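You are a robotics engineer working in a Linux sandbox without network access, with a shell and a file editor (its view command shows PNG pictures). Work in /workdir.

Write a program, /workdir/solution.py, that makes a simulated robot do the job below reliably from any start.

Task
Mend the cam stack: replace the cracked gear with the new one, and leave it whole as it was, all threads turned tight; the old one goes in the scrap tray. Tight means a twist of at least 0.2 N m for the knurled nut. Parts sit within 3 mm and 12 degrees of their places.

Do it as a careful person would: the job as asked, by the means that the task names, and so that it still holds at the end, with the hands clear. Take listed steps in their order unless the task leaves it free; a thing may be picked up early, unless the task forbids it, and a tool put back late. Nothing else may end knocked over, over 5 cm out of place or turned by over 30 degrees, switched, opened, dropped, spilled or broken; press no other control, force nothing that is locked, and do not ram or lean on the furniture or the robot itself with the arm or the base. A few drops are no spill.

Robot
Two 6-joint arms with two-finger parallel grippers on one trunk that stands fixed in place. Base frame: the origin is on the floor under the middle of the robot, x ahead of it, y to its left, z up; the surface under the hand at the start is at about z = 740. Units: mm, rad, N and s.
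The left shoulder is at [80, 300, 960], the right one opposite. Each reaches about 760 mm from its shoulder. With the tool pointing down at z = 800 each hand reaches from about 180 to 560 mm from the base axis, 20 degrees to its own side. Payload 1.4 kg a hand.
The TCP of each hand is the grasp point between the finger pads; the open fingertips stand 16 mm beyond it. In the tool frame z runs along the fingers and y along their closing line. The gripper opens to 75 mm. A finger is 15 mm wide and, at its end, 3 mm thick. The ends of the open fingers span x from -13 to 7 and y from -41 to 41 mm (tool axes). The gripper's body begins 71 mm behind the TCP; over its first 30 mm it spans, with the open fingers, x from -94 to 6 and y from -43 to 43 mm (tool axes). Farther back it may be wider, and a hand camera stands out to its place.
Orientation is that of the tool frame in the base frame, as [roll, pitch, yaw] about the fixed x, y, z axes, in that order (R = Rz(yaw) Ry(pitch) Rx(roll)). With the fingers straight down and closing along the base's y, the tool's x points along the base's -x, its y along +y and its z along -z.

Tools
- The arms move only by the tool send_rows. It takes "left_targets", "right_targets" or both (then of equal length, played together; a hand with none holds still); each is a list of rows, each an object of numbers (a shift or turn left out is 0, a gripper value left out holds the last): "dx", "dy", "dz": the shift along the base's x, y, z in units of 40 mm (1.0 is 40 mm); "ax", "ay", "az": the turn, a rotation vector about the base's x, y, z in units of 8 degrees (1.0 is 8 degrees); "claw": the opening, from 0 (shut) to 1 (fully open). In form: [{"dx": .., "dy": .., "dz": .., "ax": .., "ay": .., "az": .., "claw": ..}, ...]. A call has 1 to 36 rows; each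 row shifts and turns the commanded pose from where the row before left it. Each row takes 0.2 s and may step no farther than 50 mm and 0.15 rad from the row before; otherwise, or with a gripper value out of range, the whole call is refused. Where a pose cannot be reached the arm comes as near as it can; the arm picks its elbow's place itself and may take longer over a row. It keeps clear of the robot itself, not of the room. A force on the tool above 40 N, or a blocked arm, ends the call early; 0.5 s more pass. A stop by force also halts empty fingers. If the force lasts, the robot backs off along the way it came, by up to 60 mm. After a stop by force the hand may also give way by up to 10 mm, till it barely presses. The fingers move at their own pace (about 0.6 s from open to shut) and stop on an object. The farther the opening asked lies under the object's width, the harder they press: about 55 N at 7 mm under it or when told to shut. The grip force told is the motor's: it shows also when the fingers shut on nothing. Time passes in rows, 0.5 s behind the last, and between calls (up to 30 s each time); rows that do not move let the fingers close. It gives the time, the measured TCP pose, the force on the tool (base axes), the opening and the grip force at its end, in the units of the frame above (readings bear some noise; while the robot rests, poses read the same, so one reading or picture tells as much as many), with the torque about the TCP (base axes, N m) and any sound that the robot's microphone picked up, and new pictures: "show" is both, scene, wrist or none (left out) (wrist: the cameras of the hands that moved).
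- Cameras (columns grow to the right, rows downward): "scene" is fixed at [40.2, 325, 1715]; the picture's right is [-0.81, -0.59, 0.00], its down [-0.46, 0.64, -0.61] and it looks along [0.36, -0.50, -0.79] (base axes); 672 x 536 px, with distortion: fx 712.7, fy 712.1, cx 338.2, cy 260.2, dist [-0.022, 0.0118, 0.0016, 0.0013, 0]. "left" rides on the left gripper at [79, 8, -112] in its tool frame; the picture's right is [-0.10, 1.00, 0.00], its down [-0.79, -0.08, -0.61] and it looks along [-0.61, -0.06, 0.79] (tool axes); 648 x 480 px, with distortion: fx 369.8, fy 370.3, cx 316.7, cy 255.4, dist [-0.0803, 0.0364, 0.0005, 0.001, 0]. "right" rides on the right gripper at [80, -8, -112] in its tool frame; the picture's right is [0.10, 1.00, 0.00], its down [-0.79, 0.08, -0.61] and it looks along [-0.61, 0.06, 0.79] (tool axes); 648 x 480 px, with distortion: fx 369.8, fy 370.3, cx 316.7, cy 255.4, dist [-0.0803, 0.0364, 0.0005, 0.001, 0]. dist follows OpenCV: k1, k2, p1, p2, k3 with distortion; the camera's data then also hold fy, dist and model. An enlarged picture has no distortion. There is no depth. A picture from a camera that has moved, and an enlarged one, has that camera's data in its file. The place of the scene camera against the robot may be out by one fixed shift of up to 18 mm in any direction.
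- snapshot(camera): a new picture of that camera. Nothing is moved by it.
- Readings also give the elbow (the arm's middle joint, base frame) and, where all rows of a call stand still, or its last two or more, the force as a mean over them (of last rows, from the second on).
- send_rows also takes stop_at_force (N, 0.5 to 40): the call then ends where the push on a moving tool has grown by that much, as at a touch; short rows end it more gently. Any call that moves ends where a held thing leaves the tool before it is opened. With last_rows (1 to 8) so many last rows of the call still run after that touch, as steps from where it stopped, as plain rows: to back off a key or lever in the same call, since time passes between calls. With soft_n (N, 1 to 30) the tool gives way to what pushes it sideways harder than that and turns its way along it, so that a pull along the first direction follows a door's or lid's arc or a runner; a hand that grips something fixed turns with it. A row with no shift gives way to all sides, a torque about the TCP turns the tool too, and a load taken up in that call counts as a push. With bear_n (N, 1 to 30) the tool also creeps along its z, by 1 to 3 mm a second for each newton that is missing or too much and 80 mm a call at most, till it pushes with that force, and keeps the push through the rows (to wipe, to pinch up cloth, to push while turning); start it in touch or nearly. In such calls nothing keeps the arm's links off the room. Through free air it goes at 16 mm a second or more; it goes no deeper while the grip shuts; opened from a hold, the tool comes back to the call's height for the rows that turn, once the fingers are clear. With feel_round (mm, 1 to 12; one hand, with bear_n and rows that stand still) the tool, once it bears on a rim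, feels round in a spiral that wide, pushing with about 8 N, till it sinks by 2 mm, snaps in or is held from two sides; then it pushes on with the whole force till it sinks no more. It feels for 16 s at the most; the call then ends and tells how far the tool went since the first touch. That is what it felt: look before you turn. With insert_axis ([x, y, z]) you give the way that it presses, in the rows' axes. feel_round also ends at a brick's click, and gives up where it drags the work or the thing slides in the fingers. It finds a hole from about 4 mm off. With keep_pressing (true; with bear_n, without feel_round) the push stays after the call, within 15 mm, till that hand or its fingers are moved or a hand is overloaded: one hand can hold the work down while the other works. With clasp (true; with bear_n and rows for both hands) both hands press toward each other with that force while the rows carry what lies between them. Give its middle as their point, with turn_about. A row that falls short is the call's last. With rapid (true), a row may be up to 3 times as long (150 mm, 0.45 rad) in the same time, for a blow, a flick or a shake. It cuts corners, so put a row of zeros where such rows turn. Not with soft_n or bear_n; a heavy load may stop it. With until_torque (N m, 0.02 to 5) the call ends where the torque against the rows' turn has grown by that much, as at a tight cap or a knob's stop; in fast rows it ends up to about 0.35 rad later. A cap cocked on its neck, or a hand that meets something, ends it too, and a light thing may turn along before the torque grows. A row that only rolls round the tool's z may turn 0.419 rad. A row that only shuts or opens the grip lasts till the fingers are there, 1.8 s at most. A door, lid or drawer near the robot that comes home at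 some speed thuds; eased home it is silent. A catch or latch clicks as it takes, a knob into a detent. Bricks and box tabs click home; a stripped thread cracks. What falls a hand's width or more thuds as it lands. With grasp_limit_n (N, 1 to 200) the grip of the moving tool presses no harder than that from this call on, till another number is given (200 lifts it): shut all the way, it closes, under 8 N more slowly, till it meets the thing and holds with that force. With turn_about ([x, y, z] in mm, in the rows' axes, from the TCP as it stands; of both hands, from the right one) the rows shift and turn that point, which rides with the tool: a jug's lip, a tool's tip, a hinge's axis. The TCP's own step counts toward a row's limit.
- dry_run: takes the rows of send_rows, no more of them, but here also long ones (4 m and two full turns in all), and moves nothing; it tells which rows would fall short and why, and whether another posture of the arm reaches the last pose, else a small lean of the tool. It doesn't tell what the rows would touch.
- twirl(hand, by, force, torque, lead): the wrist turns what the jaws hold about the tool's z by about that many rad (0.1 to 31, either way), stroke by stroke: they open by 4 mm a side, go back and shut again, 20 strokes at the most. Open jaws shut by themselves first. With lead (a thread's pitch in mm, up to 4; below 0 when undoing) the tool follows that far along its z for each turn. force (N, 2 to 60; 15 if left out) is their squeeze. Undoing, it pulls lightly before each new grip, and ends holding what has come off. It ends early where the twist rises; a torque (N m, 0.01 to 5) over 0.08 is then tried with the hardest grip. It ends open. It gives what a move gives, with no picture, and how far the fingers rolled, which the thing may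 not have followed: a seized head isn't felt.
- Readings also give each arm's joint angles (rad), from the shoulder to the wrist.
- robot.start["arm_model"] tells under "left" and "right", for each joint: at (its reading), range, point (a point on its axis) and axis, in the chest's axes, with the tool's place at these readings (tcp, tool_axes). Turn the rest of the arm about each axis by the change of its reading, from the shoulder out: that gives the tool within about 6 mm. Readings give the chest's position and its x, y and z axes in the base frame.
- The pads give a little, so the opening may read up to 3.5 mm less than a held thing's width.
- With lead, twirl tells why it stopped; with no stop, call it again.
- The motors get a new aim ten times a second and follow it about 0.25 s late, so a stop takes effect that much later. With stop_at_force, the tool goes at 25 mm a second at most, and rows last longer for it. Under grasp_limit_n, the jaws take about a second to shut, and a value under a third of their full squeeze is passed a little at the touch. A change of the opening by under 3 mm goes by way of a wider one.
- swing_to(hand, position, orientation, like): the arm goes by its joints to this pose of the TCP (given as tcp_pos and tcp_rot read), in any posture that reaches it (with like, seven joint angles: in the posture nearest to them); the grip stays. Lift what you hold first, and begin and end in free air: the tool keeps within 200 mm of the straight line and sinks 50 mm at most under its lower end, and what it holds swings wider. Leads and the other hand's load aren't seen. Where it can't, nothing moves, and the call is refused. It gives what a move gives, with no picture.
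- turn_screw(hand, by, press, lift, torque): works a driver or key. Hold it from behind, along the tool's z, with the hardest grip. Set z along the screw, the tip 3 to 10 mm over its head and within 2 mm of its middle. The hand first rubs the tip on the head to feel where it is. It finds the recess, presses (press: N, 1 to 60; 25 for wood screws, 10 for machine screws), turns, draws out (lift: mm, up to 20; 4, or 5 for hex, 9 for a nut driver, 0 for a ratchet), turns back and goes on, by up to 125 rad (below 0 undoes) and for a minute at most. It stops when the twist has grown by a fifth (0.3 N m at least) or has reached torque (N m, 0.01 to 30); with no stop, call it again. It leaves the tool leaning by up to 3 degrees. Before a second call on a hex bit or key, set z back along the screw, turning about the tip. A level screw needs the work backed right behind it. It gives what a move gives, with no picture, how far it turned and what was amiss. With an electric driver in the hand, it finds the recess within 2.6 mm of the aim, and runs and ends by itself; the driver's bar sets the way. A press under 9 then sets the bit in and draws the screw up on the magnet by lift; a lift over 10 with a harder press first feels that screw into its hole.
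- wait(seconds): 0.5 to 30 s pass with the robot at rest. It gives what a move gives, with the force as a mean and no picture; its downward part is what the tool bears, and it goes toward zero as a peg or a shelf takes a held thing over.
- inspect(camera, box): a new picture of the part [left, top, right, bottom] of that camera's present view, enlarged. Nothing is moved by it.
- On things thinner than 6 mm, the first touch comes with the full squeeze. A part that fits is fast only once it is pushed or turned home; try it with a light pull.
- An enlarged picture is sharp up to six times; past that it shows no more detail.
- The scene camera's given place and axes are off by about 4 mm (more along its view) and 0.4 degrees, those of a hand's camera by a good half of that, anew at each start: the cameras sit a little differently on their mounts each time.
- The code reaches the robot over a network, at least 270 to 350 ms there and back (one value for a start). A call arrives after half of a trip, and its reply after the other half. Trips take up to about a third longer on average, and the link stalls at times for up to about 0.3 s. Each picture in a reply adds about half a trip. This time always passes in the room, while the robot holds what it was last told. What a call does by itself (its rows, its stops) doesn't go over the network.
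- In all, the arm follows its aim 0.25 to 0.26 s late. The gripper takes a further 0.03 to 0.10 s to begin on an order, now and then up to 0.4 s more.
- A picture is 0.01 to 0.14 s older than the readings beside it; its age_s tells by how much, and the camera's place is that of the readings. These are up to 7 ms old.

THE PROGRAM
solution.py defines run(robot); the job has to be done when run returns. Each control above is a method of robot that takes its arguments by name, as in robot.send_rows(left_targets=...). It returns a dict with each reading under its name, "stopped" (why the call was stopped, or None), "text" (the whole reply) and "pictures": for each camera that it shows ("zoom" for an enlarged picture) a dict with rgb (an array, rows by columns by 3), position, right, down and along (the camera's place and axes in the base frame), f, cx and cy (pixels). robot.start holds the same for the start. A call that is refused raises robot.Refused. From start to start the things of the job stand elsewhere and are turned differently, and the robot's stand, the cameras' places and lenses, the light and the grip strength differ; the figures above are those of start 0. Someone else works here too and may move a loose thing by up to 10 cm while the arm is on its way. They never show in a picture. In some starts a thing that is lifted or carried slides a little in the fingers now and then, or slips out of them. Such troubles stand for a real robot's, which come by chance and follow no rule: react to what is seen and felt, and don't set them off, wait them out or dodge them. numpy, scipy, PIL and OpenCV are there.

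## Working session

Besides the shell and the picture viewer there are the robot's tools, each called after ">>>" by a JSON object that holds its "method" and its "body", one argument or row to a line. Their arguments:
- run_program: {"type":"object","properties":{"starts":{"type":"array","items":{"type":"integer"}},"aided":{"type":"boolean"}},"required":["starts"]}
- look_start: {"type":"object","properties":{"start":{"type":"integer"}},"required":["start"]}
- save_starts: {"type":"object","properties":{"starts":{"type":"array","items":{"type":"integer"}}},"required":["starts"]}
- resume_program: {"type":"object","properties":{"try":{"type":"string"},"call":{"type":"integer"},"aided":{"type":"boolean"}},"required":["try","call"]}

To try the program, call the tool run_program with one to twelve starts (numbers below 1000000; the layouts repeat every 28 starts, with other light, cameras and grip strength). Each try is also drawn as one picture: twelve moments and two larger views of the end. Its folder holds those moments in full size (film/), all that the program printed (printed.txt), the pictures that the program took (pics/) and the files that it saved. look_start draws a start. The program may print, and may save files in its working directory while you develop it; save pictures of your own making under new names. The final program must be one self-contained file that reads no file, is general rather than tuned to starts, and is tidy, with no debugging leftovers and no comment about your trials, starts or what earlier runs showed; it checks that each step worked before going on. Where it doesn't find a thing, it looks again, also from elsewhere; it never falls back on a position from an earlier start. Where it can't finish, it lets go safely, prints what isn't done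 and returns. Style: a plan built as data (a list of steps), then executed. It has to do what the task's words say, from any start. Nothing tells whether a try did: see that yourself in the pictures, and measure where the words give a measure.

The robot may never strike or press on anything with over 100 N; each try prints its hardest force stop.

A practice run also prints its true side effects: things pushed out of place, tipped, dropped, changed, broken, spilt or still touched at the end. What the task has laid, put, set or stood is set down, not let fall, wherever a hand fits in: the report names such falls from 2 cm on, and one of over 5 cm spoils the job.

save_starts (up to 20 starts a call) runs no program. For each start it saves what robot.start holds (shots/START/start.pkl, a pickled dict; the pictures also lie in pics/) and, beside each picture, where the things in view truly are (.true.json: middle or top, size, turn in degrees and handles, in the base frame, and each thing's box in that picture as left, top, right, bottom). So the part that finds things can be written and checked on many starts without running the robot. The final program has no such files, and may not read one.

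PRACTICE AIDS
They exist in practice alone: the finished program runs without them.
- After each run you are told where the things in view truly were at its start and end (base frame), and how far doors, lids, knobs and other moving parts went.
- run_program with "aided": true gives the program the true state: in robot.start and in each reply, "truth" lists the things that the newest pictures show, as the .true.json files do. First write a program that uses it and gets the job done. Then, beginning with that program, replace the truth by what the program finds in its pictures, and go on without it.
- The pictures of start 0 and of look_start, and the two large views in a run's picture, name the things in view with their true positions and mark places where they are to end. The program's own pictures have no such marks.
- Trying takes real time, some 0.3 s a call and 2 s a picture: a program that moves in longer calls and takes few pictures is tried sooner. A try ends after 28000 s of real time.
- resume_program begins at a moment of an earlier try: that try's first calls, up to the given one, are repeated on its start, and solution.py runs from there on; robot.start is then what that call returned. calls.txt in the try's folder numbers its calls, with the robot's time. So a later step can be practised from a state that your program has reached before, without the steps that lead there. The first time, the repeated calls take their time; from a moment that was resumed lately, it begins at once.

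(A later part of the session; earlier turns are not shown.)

```bash
cd /workdir && cat runs/022_start78/out.txt | tail -60; wc -l src/*.py
```

```text
  276 t479 send n2   -> tip [145.9  22.5 757. ] h 50.3 lean 22.4 lead [-0.4 -1.6  0.7] gap 67.8 F [-2. -1.  0.] Mz -0.01 
  277 t480 send n2   -> tip [145.9  22.6 757.1] h 50.3 lean 22.5 lead [-0.5 -1.9  0.6] gap 67.8 F [-1. -1.  0.] Mz -0.03 
  278 t482 send n2   -> tip [147.3  22.4 759.9] h 50.3 lean 22.6 lead [-1.6 -2.  -2.1] gap 67.8 F [-2. -1. -1.] Mz -0.04 
  279 t485 send n2 claw 0 {'grasp_limit_n': 35} -> tip [146.7  23.2 760.5] h 50.4 lean 22.5 lead [-0.8 -3.8 -2.8] gap 0.3 F [-6.  0.  1.] Mz 0.03 
fit the new gear: the fingers missed the new gear
  280 t487 send n2 claw 68  -> tip [145.7  22.6 757.2] h 50.5 lean 22.5 lead [-0.2 -2.1  0.5] gap 68.2 F [1. 1. 0.] Mz 0.00 
  281 look
       learn base y [-0.1  0.7  1. ] [0.  0.1] n 34 share 0.88 tip moved [ 0.1 -0.3 -0.9] 
     wide new gear [139.2  19.4 756. ] [  0.   0. 132.] 0.65
  282 t492 send n14   -> tip [144.2  20.9 834.7] h -19.7 lean 32.1 lead [-0.9 -1.4  3.3] gap 68.2 F [0. 0. 0.] Mz 0.04 
  283 t493 send n2 claw 75  -> tip [144.6  20.4 835.1] h -20.1 lean 32.2 lead [-1.3 -1.   2.9] gap 75.0 F [ 2.  0. -1.] Mz 0.04 
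  284 t495 send n2   -> tip [143.9  21.6 816.5] h -20.1 lean 33.2 lead [-1.7 -2.2 -0.9] gap 75.0 F [ 4.  0. -0.] Mz 0.03 
  285 look
       learn y [ 1.4 -2.5 -0.9] [-0.1  0.2] n 371 share 0.83 tip moved [0.  0.  0.2] 
     new gear rest spot 0.87 n 371 share 0.83 [139.9  22.2 756. ] [ -0.1   0.1 124.3] d [ 0.7  2.8 -0. ] TRUE off [-0.1  0.2 -0. ] yaw 0 tilt 0
  286 t500 send n12   -> tip [140.2  26.8 840.9] h 50.9 lean 24.1 lead [-1.1 -2.1 -3.4] gap 75.0 F [-3. -2. -0.] Mz -0.02 
  287 t502 send n2 claw 67  -> tip [139.8  27.4 838.3] h 50.8 lean 24.1 lead [-0.7 -3.  -0.9] gap 67.0 F [ 2.  1. -0.] Mz 0.00 
  288 t503 send n3   -> tip [146.   23.5 798. ] h 51.3 lean 25.5 lead [-1.7 -2.8  0.5] gap 67.0 F [2. 0. 0.] Mz -0.04 
  289 look
       weak base 22 0.76
       learn y [ 0.3  0.3 -1.3] [0.4 0.1] n 384 share 0.85 tip moved [0.4 0.1 0.8] 
     new gear rest spot 0.83 n 384 share 0.85 [139.7  22.1 755.9] [  0.    0.1 124.5] d [-0.2 -0.1 -0. ] TRUE off [-0.3  0.1 -0.1] yaw 1 tilt 0
  290 t505 send n3   -> tip [143.1  23.5 795.4] h 51.0 lean 24.6 lead [-3.3 -2.1 -5.6] gap 67.0 F [-2.  0.  0.] Mz 0.00 
  291 t507 send n2   -> tip [143.8  22.8 795.2] h 50.8 lean 24.8 lead [-0.4 -1.8  1.6] gap 67.0 F [ 3.  1. -1.] Mz 0.00 
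  292 look
       weak base 24 0.76
       learn y [ 0.6 -0.6 -0.5] [0.  0.1] n 371 share 0.83 tip moved [0.1 0.  0.2] 
     new gear rest spot 0.85 n 371 share 0.83 [139.8  22.8 755.9] [  0.1   0.1 124.6] d [ 0.1  0.6 -0. ] TRUE off [-0.2  0.7 -0.1] yaw 1 tilt 0
  293 t510 send n7   -> tip [146.4  23.4 757.6] h 50.4 lean 22.7 lead [-2.4 -2.3 -3.3] gap 67.0 F [ 0. -1.  1.] Mz -0.04 
  294 t511 send n2   -> tip [146.4  23.6 757.3] h 50.2 lean 22.7 lead [-1.4 -1.4  0.9] gap 67.0 F [2. 0. 0.] Mz -0.03 
  295 t512 send n2   -> tip [146.2  23.8 756.2] h 50.3 lean 22.8 lead [-1.2 -0.7  2.2] gap 67.0 F [ 5.  2. -0.] Mz -0.03 
  296 t513 send n2   -> tip [146.   23.8 755.9] h 50.3 lean 22.8 lead [-1.1 -0.5  2.4] gap 67.0 F [2. 0. 0.] Mz 0.00 
  297 t515 send n2   -> tip [145.3  24.  756.4] h 50.4 lean 22.7 lead [-0.4 -0.7  1.9] gap 67.0 F [-1. -1. -1.] Mz -0.01 
  298 t516 send n2 claw 0 {'grasp_limit_n': 35} -> tip [145.8  24.  758.8] h 50.5 lean 22.8 lead [-0.9 -0.7 -0.5] gap 50.6 F [-3. -1. -0.] Mz -0.02 
  299 look
       learn base y [0.  0.7 1. ] [0.1 0.2] n 33 share 0.89 tip moved [-0.1 -0.4 -0.9] 
       learn y [-3.  -1.3  0.1] [ 0.3 -0.2] n 286 share 0.75 tip moved [0. 0. 0.] 
     new gear rest spot 0.63 n 286 share 0.75 [142.7  21.2 755.9] [  0.2   0.1 124.6] d [ 2.9 -1.6  0. ] TRUE off [ 0.7  0.2 -2.1] yaw -0 tilt 0
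fit the new gear: the fingers came to the wrong height on the new gear
  300 t519 send n2 claw 68  -> tip [146.   23.8 758.2] h 50.5 lean 22.8 lead [-1.1 -1.1 -0.8] gap 67.4 F [-2. -1.  1.] Mz 0.00 
  301 t520 send n4   -> tip [143.7  22.8 786.1] h 45.7 lean 23.8 lead [-1.2 -1.8  3.8] gap 67.4 F [-0.  0.  0.] Mz 0.02 
  302 t522 send n2   -> tip [147.4  23.1 795.5] h 46.0 lean 25.2 lead [-0.7 -2.3  2.7] gap 67.4 F [2. 0. 0.] Mz 0.02 
  303 look
       weak base 19 0.78
       learn y [-0.9  0.5 -1.4] [0.  0.1] n 370 share 0.83 tip moved [0.2 0.  0.5] 
     new gear rest spot 0.87 n 370 share 0.83 [142.5  19.6 755.9] [  0.2   0.1 124.6] d [-0.2 -1.5 -0. ] TRUE off [ 0.5 -1.4 -0.1] yaw -0 tilt 0
  304 t524 send n7   -> tip [148.9  22.  761.9] h 45.5 lean 23.0 lead [-1.2 -3.6 -4.5] gap 67.4 F [-3.  1. -0.] Mz 0.00 
  305 t526 send n2   -> tip [146.3  21.7 754.1] h 45.2 lean 22.3 lead [-1.  -3.5 -3.1] gap 67.4 F [-8. -2.  0.] Mz -0.02 
  306 t527 send n2   -> tip [147.8  21.4 756.8] h 45.3 lean 22.5 lead [ 0.2 -3.2  1.4] gap 67.4 F [-2. -1. -0.] Mz -0.03 
  307 t528 send n2   -> tip [147.8  21.3 756.9] h 45.3 lean 22.5 lead [ 0.3 -3.6  1.3] gap 67.4 F [-2.  0.  0.] Mz 0.01 
  308 t530 send n2   -> tip [148.2  20.5 756.9] h 45.3 lean 22.6 lead [-0.  -3.3  1.3] gap 67.4 F [-0.  0. -0.] Mz -0.03 
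  309 t533 send n2 claw 0 {'grasp_limit_n': 35} -> tip [150.4  20.9 759.2] h 45.2 lean 23.0 lead [-1.9 -4.2 -0.9] gap 0.2 F [0. 1. 0.] Mz -0.01 
fit the new gear: the fingers missed the new gear
  310 t534 send n2 claw 68  -> tip [149.7  20.7 759. ] h 45.2 lean 22.9 lead [-1.4 -3.7 -0.7] gap 68.0 F [-0. -0.  0.] Mz -0.03 
=== 25 clear the hand  call 310 t 534 wall 709
  311 t538 send n12   -> tip [-146.3  -56.9  930. ] h 0.8 lean 9.6 lead [-4.  -2.8 -0.2] gap 68.0 F [2. 0. 0.] Mz 0.06 
  312 t539 send n2 claw 75  -> tip [-147.1  -57.   930.2] h 0.2 lean 9.4 lead [-3.2 -2.8 -0.4] gap 75.1 F [ 2. -1. -0.] Mz 0.01 
  313 t541 send n2   -> tip [-149.9  -59.9  929.2] h -0.0 lean 9.7 lead [-2.5 -2.7  0.3] gap 75.1 F [ 2.  0. -0.] Mz 0.00 
Not done: fit the new gear; fit cam 1; fit cam 2; fit cam 3; fit cam 4; fit cam 5; fit cam 6; fit the pressure plate; put the nut on; tighten the nut; straighten the cams; clear the hand
END t 541 wall 714
  124 src/a_geo.py
  109 src/b_parts.py
  340 src/c_vision.py
  166 src/d_arm.py
  734 src/e_job.py
 1473 total
```

```bash
cd /workdir && cat src/a_geo.py src/b_parts.py
```

```text
from copy import copy
from dataclasses import dataclass

import cv2
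import numpy as np
from scipy.spatial.transform import Rotation

inv, norm, rad = np.linalg.inv, np.linalg.norm, np.radians


# ---------------------------------------------------------------- geometry

def pose(p=(0, 0, 0), R=np.eye(3)):
    T = np.eye(4)
    T[:3, :3], T[:3, 3] = R, p
    return T


def turn(v):
    return cv2.Rodrigues(np.array(v, float))[0]


def turn_of(R):
    return Rotation.from_matrix(R).as_rotvec()


def euler(degrees):
    return Rotation.from_euler("xyz", degrees, degrees=True).as_matrix()


def apply(T, P):
    return np.asarray(P, float) @ T[:3, :3].T + T[:3, 3]


def nudged(T, d):
    """T shifted by d[:3] and turned by d[3:], both in its own axes."""
    return T @ pose(d[:3], turn(d[3:]))


def offset(A, B):
    """The nudge that takes A to B."""
    D = inv(A) @ B
    return np.r_[D[:3, 3], turn_of(D[:3, :3])]


def wrap(degrees):
    return (degrees + 180) % 360 - 180


def flat(x, y, z, yaw=0):
    return pose((x, y, z), euler((0, 0, yaw)))


def yaw_of(T):
    return np.degrees(np.arctan2(T[1, 0], T[0, 0]))


def tilt_of(T):
    return np.degrees(np.arccos(np.clip(T[2, 2], -1, 1)))


def hand_axes(heading, lean):
    """Fingers down, the camera looking along heading, the fingertips leaning that way by lean."""
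    return euler((0, -lean, heading)) @ np.diag([-1.0, 1, -1])


def between(A, B, share):
    return pose(A[:3, 3] + share * (B[:3, 3] - A[:3, 3]),
                turn(share * turn_of(B[:3, :3] @ A[:3, :3].T)) @ A[:3, :3])


def jacobian(f, x, steps):
    y = f(x)
    return np.array([(f(x + d) - y) / s for d, s in zip(np.diag(steps), steps)]).T


class Links:
    """Kinematics of one arm: a swivel, three parallel joints, a side joint and a roll."""
    JOINTS = [0, 1, 3, 4, 5, 6]

    def __init__(self, start, hand):
        model = start["arm_model"][hand]
        q, self.range, point = (np.array(model[k])[self.JOINTS] for k in ("at", "range", "point"))
        self.base = np.round(start["chest position"]) + [*point[0, :2], point[1, 2]]
        plane = (point - [*point[0, :2], point[1, 2]]) @ turn((0, 0, q[0]))
        upper, fore = np.diff(plane[1:4, ::2], axis=0)
        self.shoulder, self.upper, self.fore = plane[1, 0], norm(upper), norm(fore)
        self.bend = np.arctan2(*fore) - q[1] - q[2]
        self.wrist = (plane[4, ::2] - plane[3, ::2]) @ [np.sin(q[1:4].sum()), np.cos(q[1:4].sum())]
        self.tool = np.zeros(3)
        T = self.forward(q)
        self.tool = (np.round(start["chest position"]) + model["tcp"] - T[:3, 3]) @ T[:3, :3]

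    def forward(self, q):
        a = np.array([q[1], q[1] + q[2] + self.bend, q[1] + q[2] + q[3]])
        lengths = np.array([self.upper, self.fore, self.wrist])
        swivel = turn((0, 0, q[0]))
        R = swivel @ turn((0, a[2], 0)) @ turn((q[4] - np.pi / 2, 0, 0)) @ turn((0, 0, q[5]))
        wrist = swivel @ [self.shoulder + lengths @ np.sin(a), 0, lengths @ np.cos(a)]
        return pose(self.base + wrist + R @ self.tool, R)

    def inverse(self, T):
        """The joint angles with the elbow up; a pose too far off gives a straight arm."""
        w = T[:3, 3] - T[:3, :3] @ self.tool - self.base
        swivel = np.arctan2(w[1], w[0])
        R = turn((0, 0, -swivel)) @ T[:3, :3]
        pitch = np.arctan2(R[0, 2], R[2, 2]) % (2 * np.pi)
        u = np.hypot(w[0], w[1]) - self.shoulder - self.wrist * np.sin(pitch)
        v = w[2] - self.wrist * np.cos(pitch)
        elbow = np.arccos(np.clip((u * u + v * v - self.upper ** 2 - self.fore ** 2)
                                  / (2 * self.upper * self.fore), -1, 1))
        lift = np.arctan2(u, v) - np.arctan2(self.fore * np.sin(elbow),
                                             self.upper + self.fore * np.cos(elbow))
        return np.array([swivel, lift, elbow - self.bend, pitch - lift - elbow + self.bend,
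                         np.pi / 2 - np.arcsin(R[1, 2]), np.arctan2(R[1, 0], R[1, 1])])

    def margin(self, q):
        """Degrees left before a joint's end or a straight elbow."""
        return np.degrees(min(*(q - self.range[:, 0]), *(self.range[:, 1] - q), q[2] + self.bend - 0.35))

    def within(self, q):
        low, high = self.range[:, 0] + rad(2.5), self.range[:, 1] - rad(2.5)
        low[2] = 0.39 - self.bend
        return np.clip(q, low, high)


# ---------------------------------------------------------------- the kit
# The stack's frame has the base's axes, its origin on the floor under the shaft, the key toward -x.
# A part's frame lies in the middle of its top face, its keyway toward -x.

TABLE, TRAY_FLOOR, BASE_TOP, BOSS, POST_TOP = 740.0, 744.0, 748.0, 774.0, 794.0
KEY_TOP, SHOULDER, THREAD_TOP, STUD_TOP = 848.0, 858.0, 865.0, 873.0
PITCH = 1.2
KIT_BORDER, RIGHT_BORDER = 240.0, -350.0
MAT, METAL = np.array([124.0, 139.0, 111.0]), (160, 156, 150)


def loop(points, z=0.0):
    """A closed line in a level plane, with its inside to the left."""
    return np.c_[points, np.full(len(points), z)]


def circle(radius, z=0.0, count=60):
    angles = np.arange(count) * 2 * np.pi / count
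    return loop(np.c_[np.cos(angles) * radius, np.sin(angles) * radius], z)


def oblong(x, y, corner):
    ring = circle(1, count=24) @ turn((0, 0, -0.13))
    return corner * ring + np.sign(ring) * (x - corner, y - corner, 0)


def lobed(radii, lobes, phase=0.0, profile=()):
    """A rim that goes from each lobe (0, 1) down to the next hollow (1, 0) by the profile's points."""
    angles = np.arange(0, 360, 0.5)
    share = np.interp(abs(wrap((angles - phase) * lobes)) / 180, *zip((0, 1), *profile, (1, 0)))
    return circle(np.interp(share, (0, 1), radii), count=len(angles))


def box(x, y, z):
    return np.array([(a, b, c) for a in x for b in y for c in z], float)


def tube(radius, low, high):
    return np.r_[circle(radius, low, 16), circle(radius, high, 16)]


def sampled(line, step):
    """Points along an open line, and its direction at each."""
    along = np.r_[0, np.cumsum(norm(np.diff(line, axis=0), axis=1))]
    s = np.arange(step / 2, along[-1], step)
    P, before, after = (np.array([np.interp(s + d, along, c) for c in line.T]).T for d in (0, -step / 3, step / 3))
    return P, (after - before) / norm(after - before, axis=1)[:, None]


def closed(line):
    return np.r_[line, line[:1]]


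@dataclass(eq=False)
class Shape:
    """A flat thing: its colour in half shade, how deep its wall shows, the rim of its top, the holes and
    marks on it, and how far it may swing round when it is handled."""
    name: str
    colour: tuple
    height: float
    wall: float
    rim: np.ndarray
    marks: list
    period: float = 360
    yaw_step: float = 3
    swing: float = 15
    shine: float = 0.9

    @property
    def radius(self):
        return norm(self.rim, axis=1).max()

    @property
    def body(self):
        return tube(self.radius + 1, -self.height, 0)

    def edges(self, eye):
        """Points on the edges that show from there, and their directions."""
        step = self.radius / 40
        P, D = sampled(closed(self.rim), step)
        foot = P - (0, 0, self.wall)
        sight = (eye - foot)[:, :2] / norm((eye - foot)[:, :2], axis=1)[:, None]
        near = (sight[:, 0] * D[:, 1] - sight[:, 1] * D[:, 0] > 0.3) & ((foot[:, :2] * sight).sum(1) > 0)
        near &= self.wall > 0
        lines = [(P, D), (foot[near], D[near]), *(sampled(closed(mark[::-1]), step) for mark in self.marks)]
        return [np.concatenate(column) for column in zip(*lines)]


BASE = loop([(-37, -62), (53, -62), (53, 62), (-37, 62)])
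KEYED_HOLE = loop([(-5.9, -2.7), *np.roll(circle(6.5)[:, :2], 25, 0)[:51], (-5.9, 2.7), (-9.3, 2.7), (-9.3, -2.7)])
ARROW = loop([(-16.8, -2.9), (-10.4, 0), (-16.8, 2.9)])

CAMS = [Shape(name + " cam", colour, 10, 7, lobed((20.85, 23.85), *lobes), [KEYED_HOLE, ARROW])
        for name, colour, *lobes in (("red", (125, 37, 33), 9, 30, [(0.375, 1), (0.6, 0)]),
                                     ("blue", (33, 52, 88), 3, 30, [(0.2, 0.92), (0.8, 0.08)]),
                                     ("yellow", (145, 117, 29), 4, 45, [(0.33, 0.87), (0.67, 0.5)]),
                                     ("green", (37, 80, 43), 4, 0, [(0.6, 1), (0.845, 0)]),
                                     ("black", (38, 36, 34), 6, 30),
                                     ("orange", (132, 64, 26), 5, 54, [(0.44, 1), (0.555, 0)]))]
OLD_GEAR, NEW_GEAR = (Shape(name, colour, 16, 12, lobed((24, 26), 40), [KEYED_HOLE], yaw_step=1.5, swing=4)
                      for name, colour in (("cracked gear", (110, 84, 45)), ("new gear", (165, 160, 147))))
PLATE = Shape("pressure plate", (115, 111, 103), 8, 0, circle(16.8, -1.15, 360), [circle(7, -0.3, 360)],
              yaw_step=360, shine=1.0)
NUT = Shape("knurled nut", (95, 72, 19), 15, 9.7, lobed((12, 13), 20), [circle(4.25)], period=18, shine=1.5)
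HUB = 8.0
NUT_BODY = np.r_[tube(12.8, -NUT.wall, 0), circle(HUB, -NUT.height, 16)]
TRAY = Shape("scrap tray", (165, 48, 43), 22, 22, oblong(54, 44, 8), [], period=180)
```

```bash
cd /workdir && cat src/c_vision.py
```

```text
# ---------------------------------------------------------------- vision

MOUNT = pose((79.56, -7.77, -111.8), euler((-37.72, 0, 84.4)))
FINGER = np.array([(16, -6, 2.0), (12, -8.8, 2.58), (4, -16.21, 3.96), (-4, -21.5, 5.35), (-12, -26.7, 6.82),
                   (-28, -37, 13.44), (-44, -47, 20.07), (-64, -60, 29)])   # tool z, far edge x, thickness
FINGER_FRONT, UNDERSIDE, OPEN = 7.49, -63.8, 75.0
HAND_BODY = np.r_[box(np.linspace(-97, 12, 6), np.linspace(-50, 50, 5), [UNDERSIDE]),
                  box((-85, -37, 12), (-45, 0, 45), range(-100, -250, -35)),
                  box((35, 60), (-20, 5), (-110, -135)),
                  apply(MOUNT, box((-22, 0, 22), (-20, 0, 20), (-35, 5)))]


def greenness(rgb):
    r, g, b = np.moveaxis(np.log(rgb + 4), -1, 0)
    return g - (r + b) / 2


def likeness(rgb, colour, shine=0.65):
    """1 for that colour, even if lighter or darker by shine (a logarithm); toward 0 for others."""
    d = np.log((rgb + 10) / np.add(colour, 10))
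    light = d.mean(-1)
    return np.exp(-((d - light[..., None]) ** 2).sum(-1) / 0.06 - (light / shine) ** 4)


def is_mat(rgb):
    return (abs(greenness(rgb) - greenness(MAT)) < 0.065) & (likeness(rgb, MAT, 0.9) > 0.1)


def is_metal(rgb):
    return (abs(greenness(rgb) - 0.03) < 0.065) & (likeness(rgb, METAL) > 0.1)


def blurred(image, sigma):
    return cv2.GaussianBlur(image.astype(np.float32), (0, 0), sigma)


def colour_balance(rgb):
    """The gains that give the mat, the largest green thing in view, its own colour."""
    rgb = blurred(rgb, 2)
    green = np.where(rgb.mean(2) > 60, greenness(rgb), 0)
    counts, bins = np.histogram(green, np.arange(0.07, 0.35, 0.01))
    return MAT / rgb[abs(green - bins[np.argmax(counts)] - 0.005) < 0.02].mean(0)


def fingers(gap):
    """For each finger, its cuts from tip to root, each as four corners in the tool's frame."""
    return [[box((x, FINGER_FRONT), side * (gap / 2 + np.array([0, thick])), [z]) for z, x, thick in FINGER]
            for side in (-1, 1)]


class View:
    """A picture of the hand's camera. T is the camera's pose as far as it is known."""

    def __init__(self, picture, balance):
        self.f = np.array([picture["f"], picture["fy"]])
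        self.middle = np.array([picture["cx"], picture["cy"]])
        self.dist = picture["dist"]
        axes = np.array([picture[k] for k in ("right", "down", "along")]).T
        self.T = pose(picture["position"], Rotation.from_matrix(axes).as_matrix())
        self.rgb = blurred(picture["rgb"] * balance, 0.7)

    def pixels(self, X, P):
        C = apply(inv(self.T) @ X, P)
        x, y = np.moveaxis(C[..., :2] / np.maximum(C[..., 2:], 5), -1, 0)
        k1, k2, p1, p2, k3 = self.dist
        r = np.minimum(x * x + y * y, 2)
        g = 1 + r * (k1 + r * (k2 + r * k3))
        return self.middle + self.f * np.stack([x * g + 2 * p1 * x * y + p2 * (r + 2 * x * x),
                                                y * g + 2 * p2 * x * y + p1 * (r + 2 * y * y)], -1)

    def colours(self, uv):
        """NaN outside the picture and where it is hidden."""
        return cv2.remap(self.rgb, uv.astype(np.float32), None, cv2.INTER_LINEAR, borderValue=[np.nan] * 3)

    def eye(self, X):
        return apply(inv(X), self.T[:3, 3])

    def without(self, X, bodies):
        """The same view less what these convex bodies cover. Both share one T."""
        covered = np.zeros(self.rgb.shape[:2], np.uint8)
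        for corners in bodies:
            cv2.fillConvexPoly(covered, cv2.convexHull(self.pixels(X, corners).round().astype(np.int32)), 1)
        view = copy(self)
        view.rgb = np.where(cv2.dilate(covered, np.ones((3, 3)))[..., None], np.float32("nan"), self.rgb)
        return view

    def plan(self, X, reach, scale):
        """The plane z = 0 of X seen from above, columns along x and rows along y."""
        steps = np.arange(-round(reach * scale), round(reach * scale) + 1) / scale
        x, y = np.meshgrid(steps, steps)
        return self.colours(self.pixels(X, np.stack([x, y, 0 * x], -1)))


def any_edge(rgb):
    return norm(rgb[:, 2:] - rgb[:, :-2], axis=2) / (rgb[:, 1:-1].mean(2) + 30) / 1.25


def finger_edge(rgb):
    grey = rgb.mean(2)
    return (grey[:, 2:] - grey[:, :-2]) / 150 * (np.roll(grey, 6, 1)[:, 1:-1] < 90)


def base_edge(rgb):
    green = greenness(rgb)
    found = np.roll(is_metal(rgb), 7, 1) & np.roll(abs(green - greenness(MAT)) < 0.065, -7, 1)
    return 3 * (green[:, 2:] - green[:, :-2]) * cv2.dilate(found.astype(np.uint8), np.ones((1, 9)))[:, 1:-1]


def seek_edges(view, X, P, D, reach, strength):
    """Across each model edge, the place of the picture's edge: (shown, found, pixels, normals)."""
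    uv = view.pixels(X, P)
    t = view.pixels(X, P + 0.1 * D) - uv
    normal = np.c_[-t[:, 1], t[:, 0]] / norm(t, axis=1)[:, None]
    s = np.arange(-reach - 4.5, reach + 4.6, 0.5)
    rgb = view.colours(uv[:, None] + normal[:, None] * s[:, None])
    value, s = np.maximum(np.nan_to_num(strength(rgb)), 0), s[1:-1]
    peak = 8 + np.argmax((value * np.exp(-(s / reach) ** 2 / 2))[:, 8:-8], axis=1)
    window = peak[:, None] + np.arange(-4, 5)
    near = np.take_along_axis(value, window, 1)
    weight = np.maximum(near - near[:, 4:5] / 2, 1e-9)
    shown = ~np.isnan(rgb[:, len(s) // 2 - 4:len(s) // 2 + 7, 0]).any(1)
    found = (near[:, 4] > 0.03) & (near[:, 4] >= near[:, 3:6].max(1))
    found &= ~np.isnan(np.take_along_axis(rgb[..., 0], window + 1, 1)).any(1)
    return shown, found, uv + normal * ((weight * s[window]).sum(1) / weight.sum(1))[:, None], normal


@dataclass
class Fit:
    """A pose that was measured, the covariance of a nudge to it, and how well the edges bear it out."""
    X: np.ndarray
    cov: np.ndarray
    count: int
    share: float


def fit_edges(view, X0, edges, strength, reaches, spread):
    """Move a model's edges onto the picture's. They may all be off to one side by a hair."""
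    eye = view.eye(X0)
    scale = view.f[0] / norm(edges(eye)[0] - eye, axis=1).mean()
    spread = np.r_[spread, 0.1]
    x = np.zeros(7)
    for reach in reaches:
        P, D = edges(view.eye(nudged(X0, x[:6])))
        reach = max(2.0, reach * scale)
        shown, found, uv, normal = seek_edges(view, nudged(X0, x[:6]), P, D, reach, strength)

        def misses(x):
            return ((view.pixels(nudged(X0, x[:6]), P[found]) - uv[found]) * normal[found]).sum(1) + x[6] * scale

        J = jacobian(misses, x, spread / 1000)
        for _ in range(5):
            miss = misses(x)
            weight = 1 / (1 + (4 * miss / reach) ** 2) / max(1, 0.35 * scale) ** 2
            H = J.T * weight @ J + np.diag(spread ** -2)
            x = x - np.linalg.solve(H, J.T * weight @ miss + x / spread ** 2)
    good = abs(misses(x)) < max(1, 0.3 * scale)
    looked_for = (shown & found).sum() + (shown & ~found).sum() / 2
    return Fit(nudged(X0, x[:6]), inv(H)[:6, :6], good.sum(), (good & shown[found]).sum() / max(looked_for, 1))


def fit_mount(view):
    """The camera's pose on the gripper, from the outlines of the wide open fingers."""
    z, far, thick = FINGER[1:-1].T
    lines = []
    for side in (-1, 1):
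        lines.append(np.c_[0 * z + FINGER_FRONT, side * (OPEN / 2 + thick), z][::-side])
        lines.append(np.c_[far, 0 * z + side * OPEN / 2, z][:5][::side])
    P, D = (np.concatenate(column) for column in zip(*(sampled(apply(inv(MOUNT), line), 1.5) for line in lines)))
    fit = fit_edges(view, view.T, lambda eye: (P, D), finger_edge, (5, 3, 2, 1, 1), [2.5] * 3 + [0.004] * 3)
    return MOUNT @ inv(fit.X) @ view.T


def base_edges(eye):
    """The outline of the base plate, whose edges are rounded by 2 mm."""
    P, D = sampled(closed(BASE), 2.0)
    straight = norm(P[:, None] - BASE, axis=2).min(1) > 4.5
    P, D = P[straight], D[straight]
    out = np.cross(D, (0, 0, 1))
    axis = P - 2 * out - (0, 0, 2)
    side = np.cross(D, eye - axis)
    side /= norm(side, axis=1)[:, None]
    return axis + 2 * np.where(side[:, 2:] > 0, side, out), D


def fit_base(view, X, reaches=(4, 2.5, 1.5, 1.5)):
    return fit_edges(view, X, base_edges, base_edge, reaches, [15] * 3 + [0.08] * 3)


def drawn(lines, half, scale):
    """An image of filled lines, each given with its grey, around the origin."""
    image = np.zeros((2 * half + 1, 2 * half + 1), np.uint8)
    for line, grey in lines:
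        cv2.fillPoly(image, [np.int32((line[:, :2] * scale + half) * 16)], grey, cv2.LINE_AA, 4)
    return image.astype(np.float32)


def shows(rgb):
    return ~np.isnan(rgb[..., 0])


def summed(image, kernel):
    return cv2.filter2D(image.astype(np.float32), -1, kernel.astype(np.float32), borderType=cv2.BORDER_CONSTANT)


def mean_over(values, shown, kernel, least=0.4):
    """At each place, the mean of the values that show under the kernel."""
    return summed(np.where(shown, values, 0), kernel) / np.maximum(summed(shown, kernel), least * kernel.sum())


def peak_of(score, scale):
    row, column = np.unravel_index(np.argmax(score), score.shape)
    return score[row, column], *(np.array([column, row]) - len(score) // 2) / scale


def spot_base(view, X, reach):
    """The grey plate on the mat with the many-coloured stack over it, anywhere within reach of X."""
    low, high = (view.plan(X @ flat(0, 0, z), reach + 70, 0.5) for z in (0, 70))
    inside, around = (drawn([(BASE + by * np.sign(BASE), grey) for by, grey in zip(band, (1, 0))], 45, 0.5)
                      for band in ((-2, -22), (16, 4)))
    score = mean_over(is_metal(low), shows(low), inside, 0.6) * mean_over(is_mat(low), shows(low), around, 0.6) ** 2
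    score *= blurred(np.where(shows(high), ~is_mat(high) & ~is_metal(high), 0.5), 4)
    score, x, y = peak_of(score, 0.5)
    return X @ flat(x, y, 0), score


def is_free(view, X, radius):
    """Whether nothing but mat shows within radius of X."""
    rgb = view.plan(X, radius, 1)
    disc = (drawn([(circle(radius), 1)], radius, 1) > 0) & shows(rgb)
    return disc.sum() > radius ** 2 and is_mat(rgb)[disc].mean() > 0.97


def grain(image, floor):
    """The direction of edges as two channels of the doubled angle, with strengths up to 1."""
    gx, gy = (np.atleast_3d(cv2.Sobel(image, -1, *d, scale=1 / 8)) for d in ((1, 0), (0, 1)))
    total = (gx * gx + gy * gy).sum(2) + floor ** 2
    return (gx * gx - gy * gy).sum(2) / total, 2 * (gx * gy).sum(2) / total


def edge_field(rgb):
    return np.array(grain(blurred(np.log(rgb + 30), 0.8), 0.012))


def edge_match(field, drawing, floor=40):
    """At each place, how well the picture's edges run along those of the drawing."""
    model = grain(blurred(drawing, 0.8), floor)
    weight = np.hypot(*model)
    match = sum(map(summed, np.nan_to_num(field), model))
    return match / np.maximum(summed(~np.isnan(field[0]), weight), weight.sum() / 2)


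def spot_part(view, shape, X, reach, turned):
    """The best match of a thing's top in the plane of X, within reach and turned by so many degrees at most."""
    eye = view.eye(X)
    scale = np.clip(0.8 * view.f[0] / norm(eye), 1, 3) if reach < 40 else 1.0
    wall = shape.wall if reach < 40 and shape is TRAY else 0
    half = round((shape.radius + wall + 3) * scale)
    rgb = view.plan(X, reach + half / scale, scale)
    face = drawn([(0.9 * shape.rim, 1), *((1.2 * mark, 0) for mark in shape.marks)], half, scale)
    colour = np.sqrt(mean_over(likeness(rgb, shape.colour, shape.shine), shows(rgb), face).clip(0))
    field = edge_field(rgb)
    turned = min(turned, shape.period / 2)
    step = shape.yaw_step if reach < 40 else 12
    best = (0, 0, 0, 0)
    for yaw in np.arange(-(turned // step), turned // step + 1) * step:
        rim, *marks = (apply(flat(0, 0, 0, yaw), line) for line in (shape.rim, *shape.marks))
        lines = [(rim + (eye - rim) * wall / (eye[2] + wall), 127), (rim, 255), *((mark, 0) for mark in marks)]
        score = edge_match(field, drawn(lines, half, scale)) * colour
        best = max(best, (*peak_of(score[half:-half, half:-half], scale), yaw))
    return X @ flat(best[1], best[2], 0, best[3]), best[0]


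def brass(rgb):
    """The nut's colour, or the glare of a lamp on it."""
    return (likeness(rgb, NUT.colour, NUT.shine) > 0.1) | ((rgb[..., 0] > 180) & (rgb[..., 0] > rgb[..., 1]))


def spot_nut(view, X, reach):
    """A brass thing of the nut's size, however it lies, within reach of X."""
    rgb = view.plan(X, reach + 28, 1)
    inside, around = drawn([(circle(9), 1)], 28, 1), drawn([(circle(27), 1), (circle(21), 0)], 28, 1)
    colour = brass(rgb)
    score = mean_over(colour, shows(rgb), inside, 0.6) * mean_over(~colour, shows(rgb), around) ** 4
    score, x, y = peak_of(blurred(score, 2), 1)
    return X @ flat(x, y, 0), score


def nut_drawing(X, eye, half, scale):
    """The nut at X as it shows from the eye in the plane z = 0, painted from back to front."""
    def cover(*rings):
        P = apply(X, np.concatenate(rings))
        return cv2.convexHull(np.float32(eye + (P - eye) * eye[2] / (eye[2] - P[:, 2:]))[:, :2].copy())[:, 0]

    top, neck = (closed(circle(12.6, z, 40)) for z in (0, -NUT.wall))
    root, foot = (circle(HUB, z) for z in (-NUT.wall, -NUT.height))
    view = apply(inv(X), eye)
    hub = (cover(root, foot), 90)
    knurl = [(cover(top[k:k + 2], neck[k:k + 2]), 200 if k % 2 else 130) for k in np.argsort(top[:-1] @ view)]
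    if view[2] > 0:
        return drawn([hub, *knurl, (cover(top), 255), (cover(circle(4.25)), 60)], half, scale)
    hole = circle(4.25, -NUT.height)
    return drawn([*knurl, (cover(neck), 255), hub, (cover(foot), 200), (cover(hole), 60)], half, scale)


def lies_of_nut(view, X, reach=16):
    """(score, pose) for each way in which the nut may lie near X: upright, on its face, askew or on its side."""
    X, scale, half = flat(*X[:2, 3], TABLE + 10), 2, 72
    eye, rgb = view.eye(X), view.plan(X, reach + half / scale, scale)
    field, shown, colour = edge_field(rgb), shows(rgb), brass(rgb)
    lies = []
    for tilt, yaw in [(0, 0), (180, 0), *((tilt, yaw) for tilt in (47, 90) for yaw in range(0, 360, 15))]:
        Y = pose(R=euler((0, tilt, yaw))) @ flat(0, 0, NUT.wall / 2)
        Y[2, 3] -= apply(Y, NUT_BODY)[:, 2].min() + 10
        drawing = nut_drawing(Y, eye, half, scale)
        inside = np.uint8(drawing > 30)
        around = cv2.dilate(inside, np.ones((13, 13))) - inside
        outline = mean_over(colour, shown, inside, 0.7) * mean_over(~colour, shown, around)
        score = outline ** 3 * edge_match(field, drawing, 10)
        score, x, y = peak_of(score[half:-half, half:-half], scale)
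        lies.append((score, X @ flat(x, y, 0) @ Y))
    return lies


def fit_part(view, shape, X):
    """A thing's pose by its edges. How far off it is, its size tells only roughly."""
    fit = fit_edges(view, X, shape.edges, any_edge, (1.2, 0.8, 0.5), [8, 8, 8, 0.15, 0.15, 0.2])
    eye = view.eye(fit.X)
    doubt = 0.4 * norm(eye) / view.f[0] * eye / shape.radius
    fit.cov[:3, :3] += np.outer(doubt, doubt)
    return fit


def blend(X, spread, fit, loose):
    """X, known to within spread, corrected by a fit. A fit far off means that a loose thing has shifted."""
    d, P = offset(X, fit.X), np.diag(np.square(spread))
    if loose and d @ np.linalg.solve(P + 2 * fit.cov, d) > 18:
        P = P + np.diag([5, 5, 5, 0.15, 0.15, 0]) ** 2
    return nudged(X, P @ np.linalg.solve(P + 2 * fit.cov, d))
```

```bash
cd /workdir && cat src/d_arm.py
```

```text
# ---------------------------------------------------------------- the arm

HAND, IDLE_HAND = "right", "left"
TIP = np.array([0, 0, 16.0])


class Trouble(Exception):
    """Something went wrong that a new attempt may mend."""


def hand_at(p, heading, lean):
    """The tool's pose with the middle of the fingertips at p."""
    R = hand_axes(heading, lean)
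    return pose(p - R @ TIP, R)


def raised(T, by):
    return flat(0, 0, by) @ T


def tip_height(T):
    return apply(T, TIP)[2]


def heading_of(T):
    return wrap(yaw_of(T) + 180)


class Arm:
    """One arm, moved in the stack's frame. From its pictures it learns how its readings err.

    The errors x are those of a Kalman filter. For each joint: an offset, a slope and a bow over its
    angle, its play, and a rest that fades as it moves. Then the shift to the stack's frame, and a
    nudge to the camera's mount."""
    MIDDLE = rad([25, 40, 70, 70, 90, 30])
    SPREAD = np.r_[0.03, 0.03, 0.04, 0.04, 0.02, 0.02, [0.02] * 5, 0.01, [0.015] * 5, 0.01,
                   0.002, 0.001, 0.001, 0.001, 0.002, 0.002, [0.002] * 6, 200, 200, 2, [0.4] * 3, [0.003] * 3]
    REST = slice(24, 30)
    STICKING = np.array([1.2, 6.0, 3.0, 1.8, 2.0, 2.8]) / 1000

    def __init__(self, robot):
        self.robot, self.links = robot, Links(robot.start, HAND)
        self.x, self.P = np.zeros(len(self.SPREAD)), np.diag(self.SPREAD ** 2)
        self.x[18], self.x[30:32] = -0.004, (-450, 100)
        self.q, self.side, self.strain = self.MIDDLE, np.zeros(6), np.zeros(6)
        self.note(robot.start)
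        self.aim = self.read
        picture = robot.start["pictures"][HAND]
        self.balance = colour_balance(picture["rgb"])
        view = View(picture, self.balance)
        self.told_mount, self.mount = inv(self.read) @ view.T, fit_mount(view)

    def note(self, reply):
        self.gap, self.twist = reply[HAND + "_finger_gap"], reply[HAND + "_torque"][2]
        self.read = pose(reply[HAND + "_tcp_pos"], euler(np.degrees(reply[HAND + "_tcp_rot"])))
        self.passed(self.links.inverse(self.read))

    def passed(self, q):
        fade = np.exp(-norm(q - self.q) / 0.5)
        self.side, self.q = np.clip(self.side + (q - self.q) / 0.004, -1, 1), q
        self.x[self.REST] *= fade
        self.P[self.REST] *= fade
        self.P[:, self.REST] *= fade
        self.P[self.REST, self.REST] += np.diag(self.SPREAD[self.REST] ** 2) * (1 - fade ** 2)

    def errors(self, q, x):
        d = q - self.MIDDLE
        terms = [np.ones(6), np.r_[d[:5], np.sin(d[5])], np.r_[d[:5] ** 2, 1 - np.cos(d[5])], self.side, np.ones(6)]
        return (terms * x[:30].reshape(5, 6)).sum(0)

    def true(self, q, x):
        return pose(x[30:33]) @ self.links.forward(q + self.errors(q, x))

    def tool(self):
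        return self.true(self.q, self.x)

    def camera(self, x):
        return nudged(self.true(self.q, x) @ self.mount, x[33:])

    def joints(self, T):
        """What the joints read when the tool truly is at T."""
        q = self.links.inverse(pose(-self.x[30:33]) @ T)
        return q - self.errors(q - self.errors(q, self.x), self.x)

    def reading(self, T):
        return self.links.forward(self.joints(T))

    def reaches(self, T):
        """Within the joints' ranges and clear of the trunk, which needs more room the more the tool leans."""
        q = self.joints(T)
        read = self.links.forward(q)
        nearest = np.interp(180 - tilt_of(read), (0, 10, 33), (228, 286, 332))
        return self.links.margin(q) > 4 and apply(read, TIP)[0] > nearest

    def eased(self, T):
        """The joints for T; where that is too far off, the tool leans outward about its tips."""
        tip = apply(T, TIP)
        x, y, _ = tip - self.links.base - self.x[30:33]
        for lean in rad(np.arange(0, 31, 3)):
            q = self.joints(pose(tip, turn(lean * np.array([y, -x, 0]) / np.hypot(x, y))) @ pose(-tip) @ T)
            if np.array_equal(q[1:4], self.links.within(q)[1:4]):
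                break
        return self.links.within(q)

    def view(self):
        view = View(self.robot.snapshot(camera=HAND)["pictures"][HAND], self.balance)
        self.read = view.T @ inv(self.told_mount)
        self.passed(self.links.inverse(self.read))
        view.T = self.camera(self.x)
        pieces = [np.r_[a, b] for cuts in fingers(self.gap) for a, b in zip(cuts, cuts[1:])]
        return view.without(self.tool(), [*pieces, box((-100, 12), (-70, 70), (UNDERSIDE + 1, -90))])

    def learn(self, view, fit, X, spread, trusted=False):
        """Take in that a thing which stands at X, to within spread, was seen as in this fit."""
        seen = inv(view.T) @ fit.X

        def miss(x):
            return offset(X, self.camera(x) @ seen)

        y, J = miss(self.x), jacobian(miss, self.x, self.SPREAD / 1000)
        S = J @ self.P @ J.T + 2 * fit.cov + np.diag(np.square(spread))
        surprise = y @ np.linalg.solve(S, y)
        if surprise < 18 or trusted:
            gain = self.P @ J.T @ inv(S * max(1, surprise / 16))
            self.x, self.P = self.x - gain @ y, self.P - gain @ J @ self.P
            view.T[:] = self.camera(self.x)
            fit.X = view.T @ seen

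    def send(self, way, gap=None, **options):
        """Lead the aim through these poses as read, within the joints' ranges. Returns why it stopped, if it did."""
        rows, passes = [] if gap is None else [{"claw": min(gap / OPEN, 1.0)}], []
        for T in way:
            q = self.links.within(self.links.inverse(T))
            T = self.links.forward(q)
            shift, swing = T[:3, 3] - self.aim[:3, 3], turn_of(T[:3, :3] @ self.aim[:3, :3].T)
            count = int(max(norm(shift) / 48, norm(swing) / (0.42 if options.get("rapid") else 0.145))) + 1
            row = dict(zip(("dx", "dy", "dz", "ax", "ay", "az"), (np.r_[shift / 40, swing / rad(8)] / count).tolist()))
            rows += [row] * count
            passes.append(q)
            self.strain = np.clip(self.strain + (q - self.links.inverse(self.aim)) / self.STICKING, -1, 1)
            self.aim = T
        rows.append({})
        for first in range(0, len(rows), 36):
            reply = self.robot.send_rows(**{HAND + "_targets": rows[first:first + 36]}, **options)
            stopped = reply["stopped"] or next((key for key in reply if "out of reach" in key), None)
            if stopped:
                self.note(reply)
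                self.aim, self.strain = self.read, np.zeros(6)
                return stopped
        for q in passes[:-2]:
            self.passed(q)
        self.note(reply)

    def glide(self, goal, step=10.0):
        """Straight to the goal, by step mm a row. The joints stick, so each is aimed somewhat beyond it."""
        q = self.joints(goal)
        need = np.clip((q - self.q) / 0.002, -1, 1)
        lead = self.links.inverse(self.aim) - self.q + self.STICKING * (need - abs(need) * self.strain)
        end = self.links.forward(q + np.clip(lead, -0.03, 0.03))
        count = int(norm(end[:3, 3] - self.aim[:3, 3]) / step) + 1
        return self.send([between(self.aim, end, (k + 1) / count) for k in range(count)])

    def miss(self, goal):
        return goal[:3, 3] - self.tool()[:3, 3]
```

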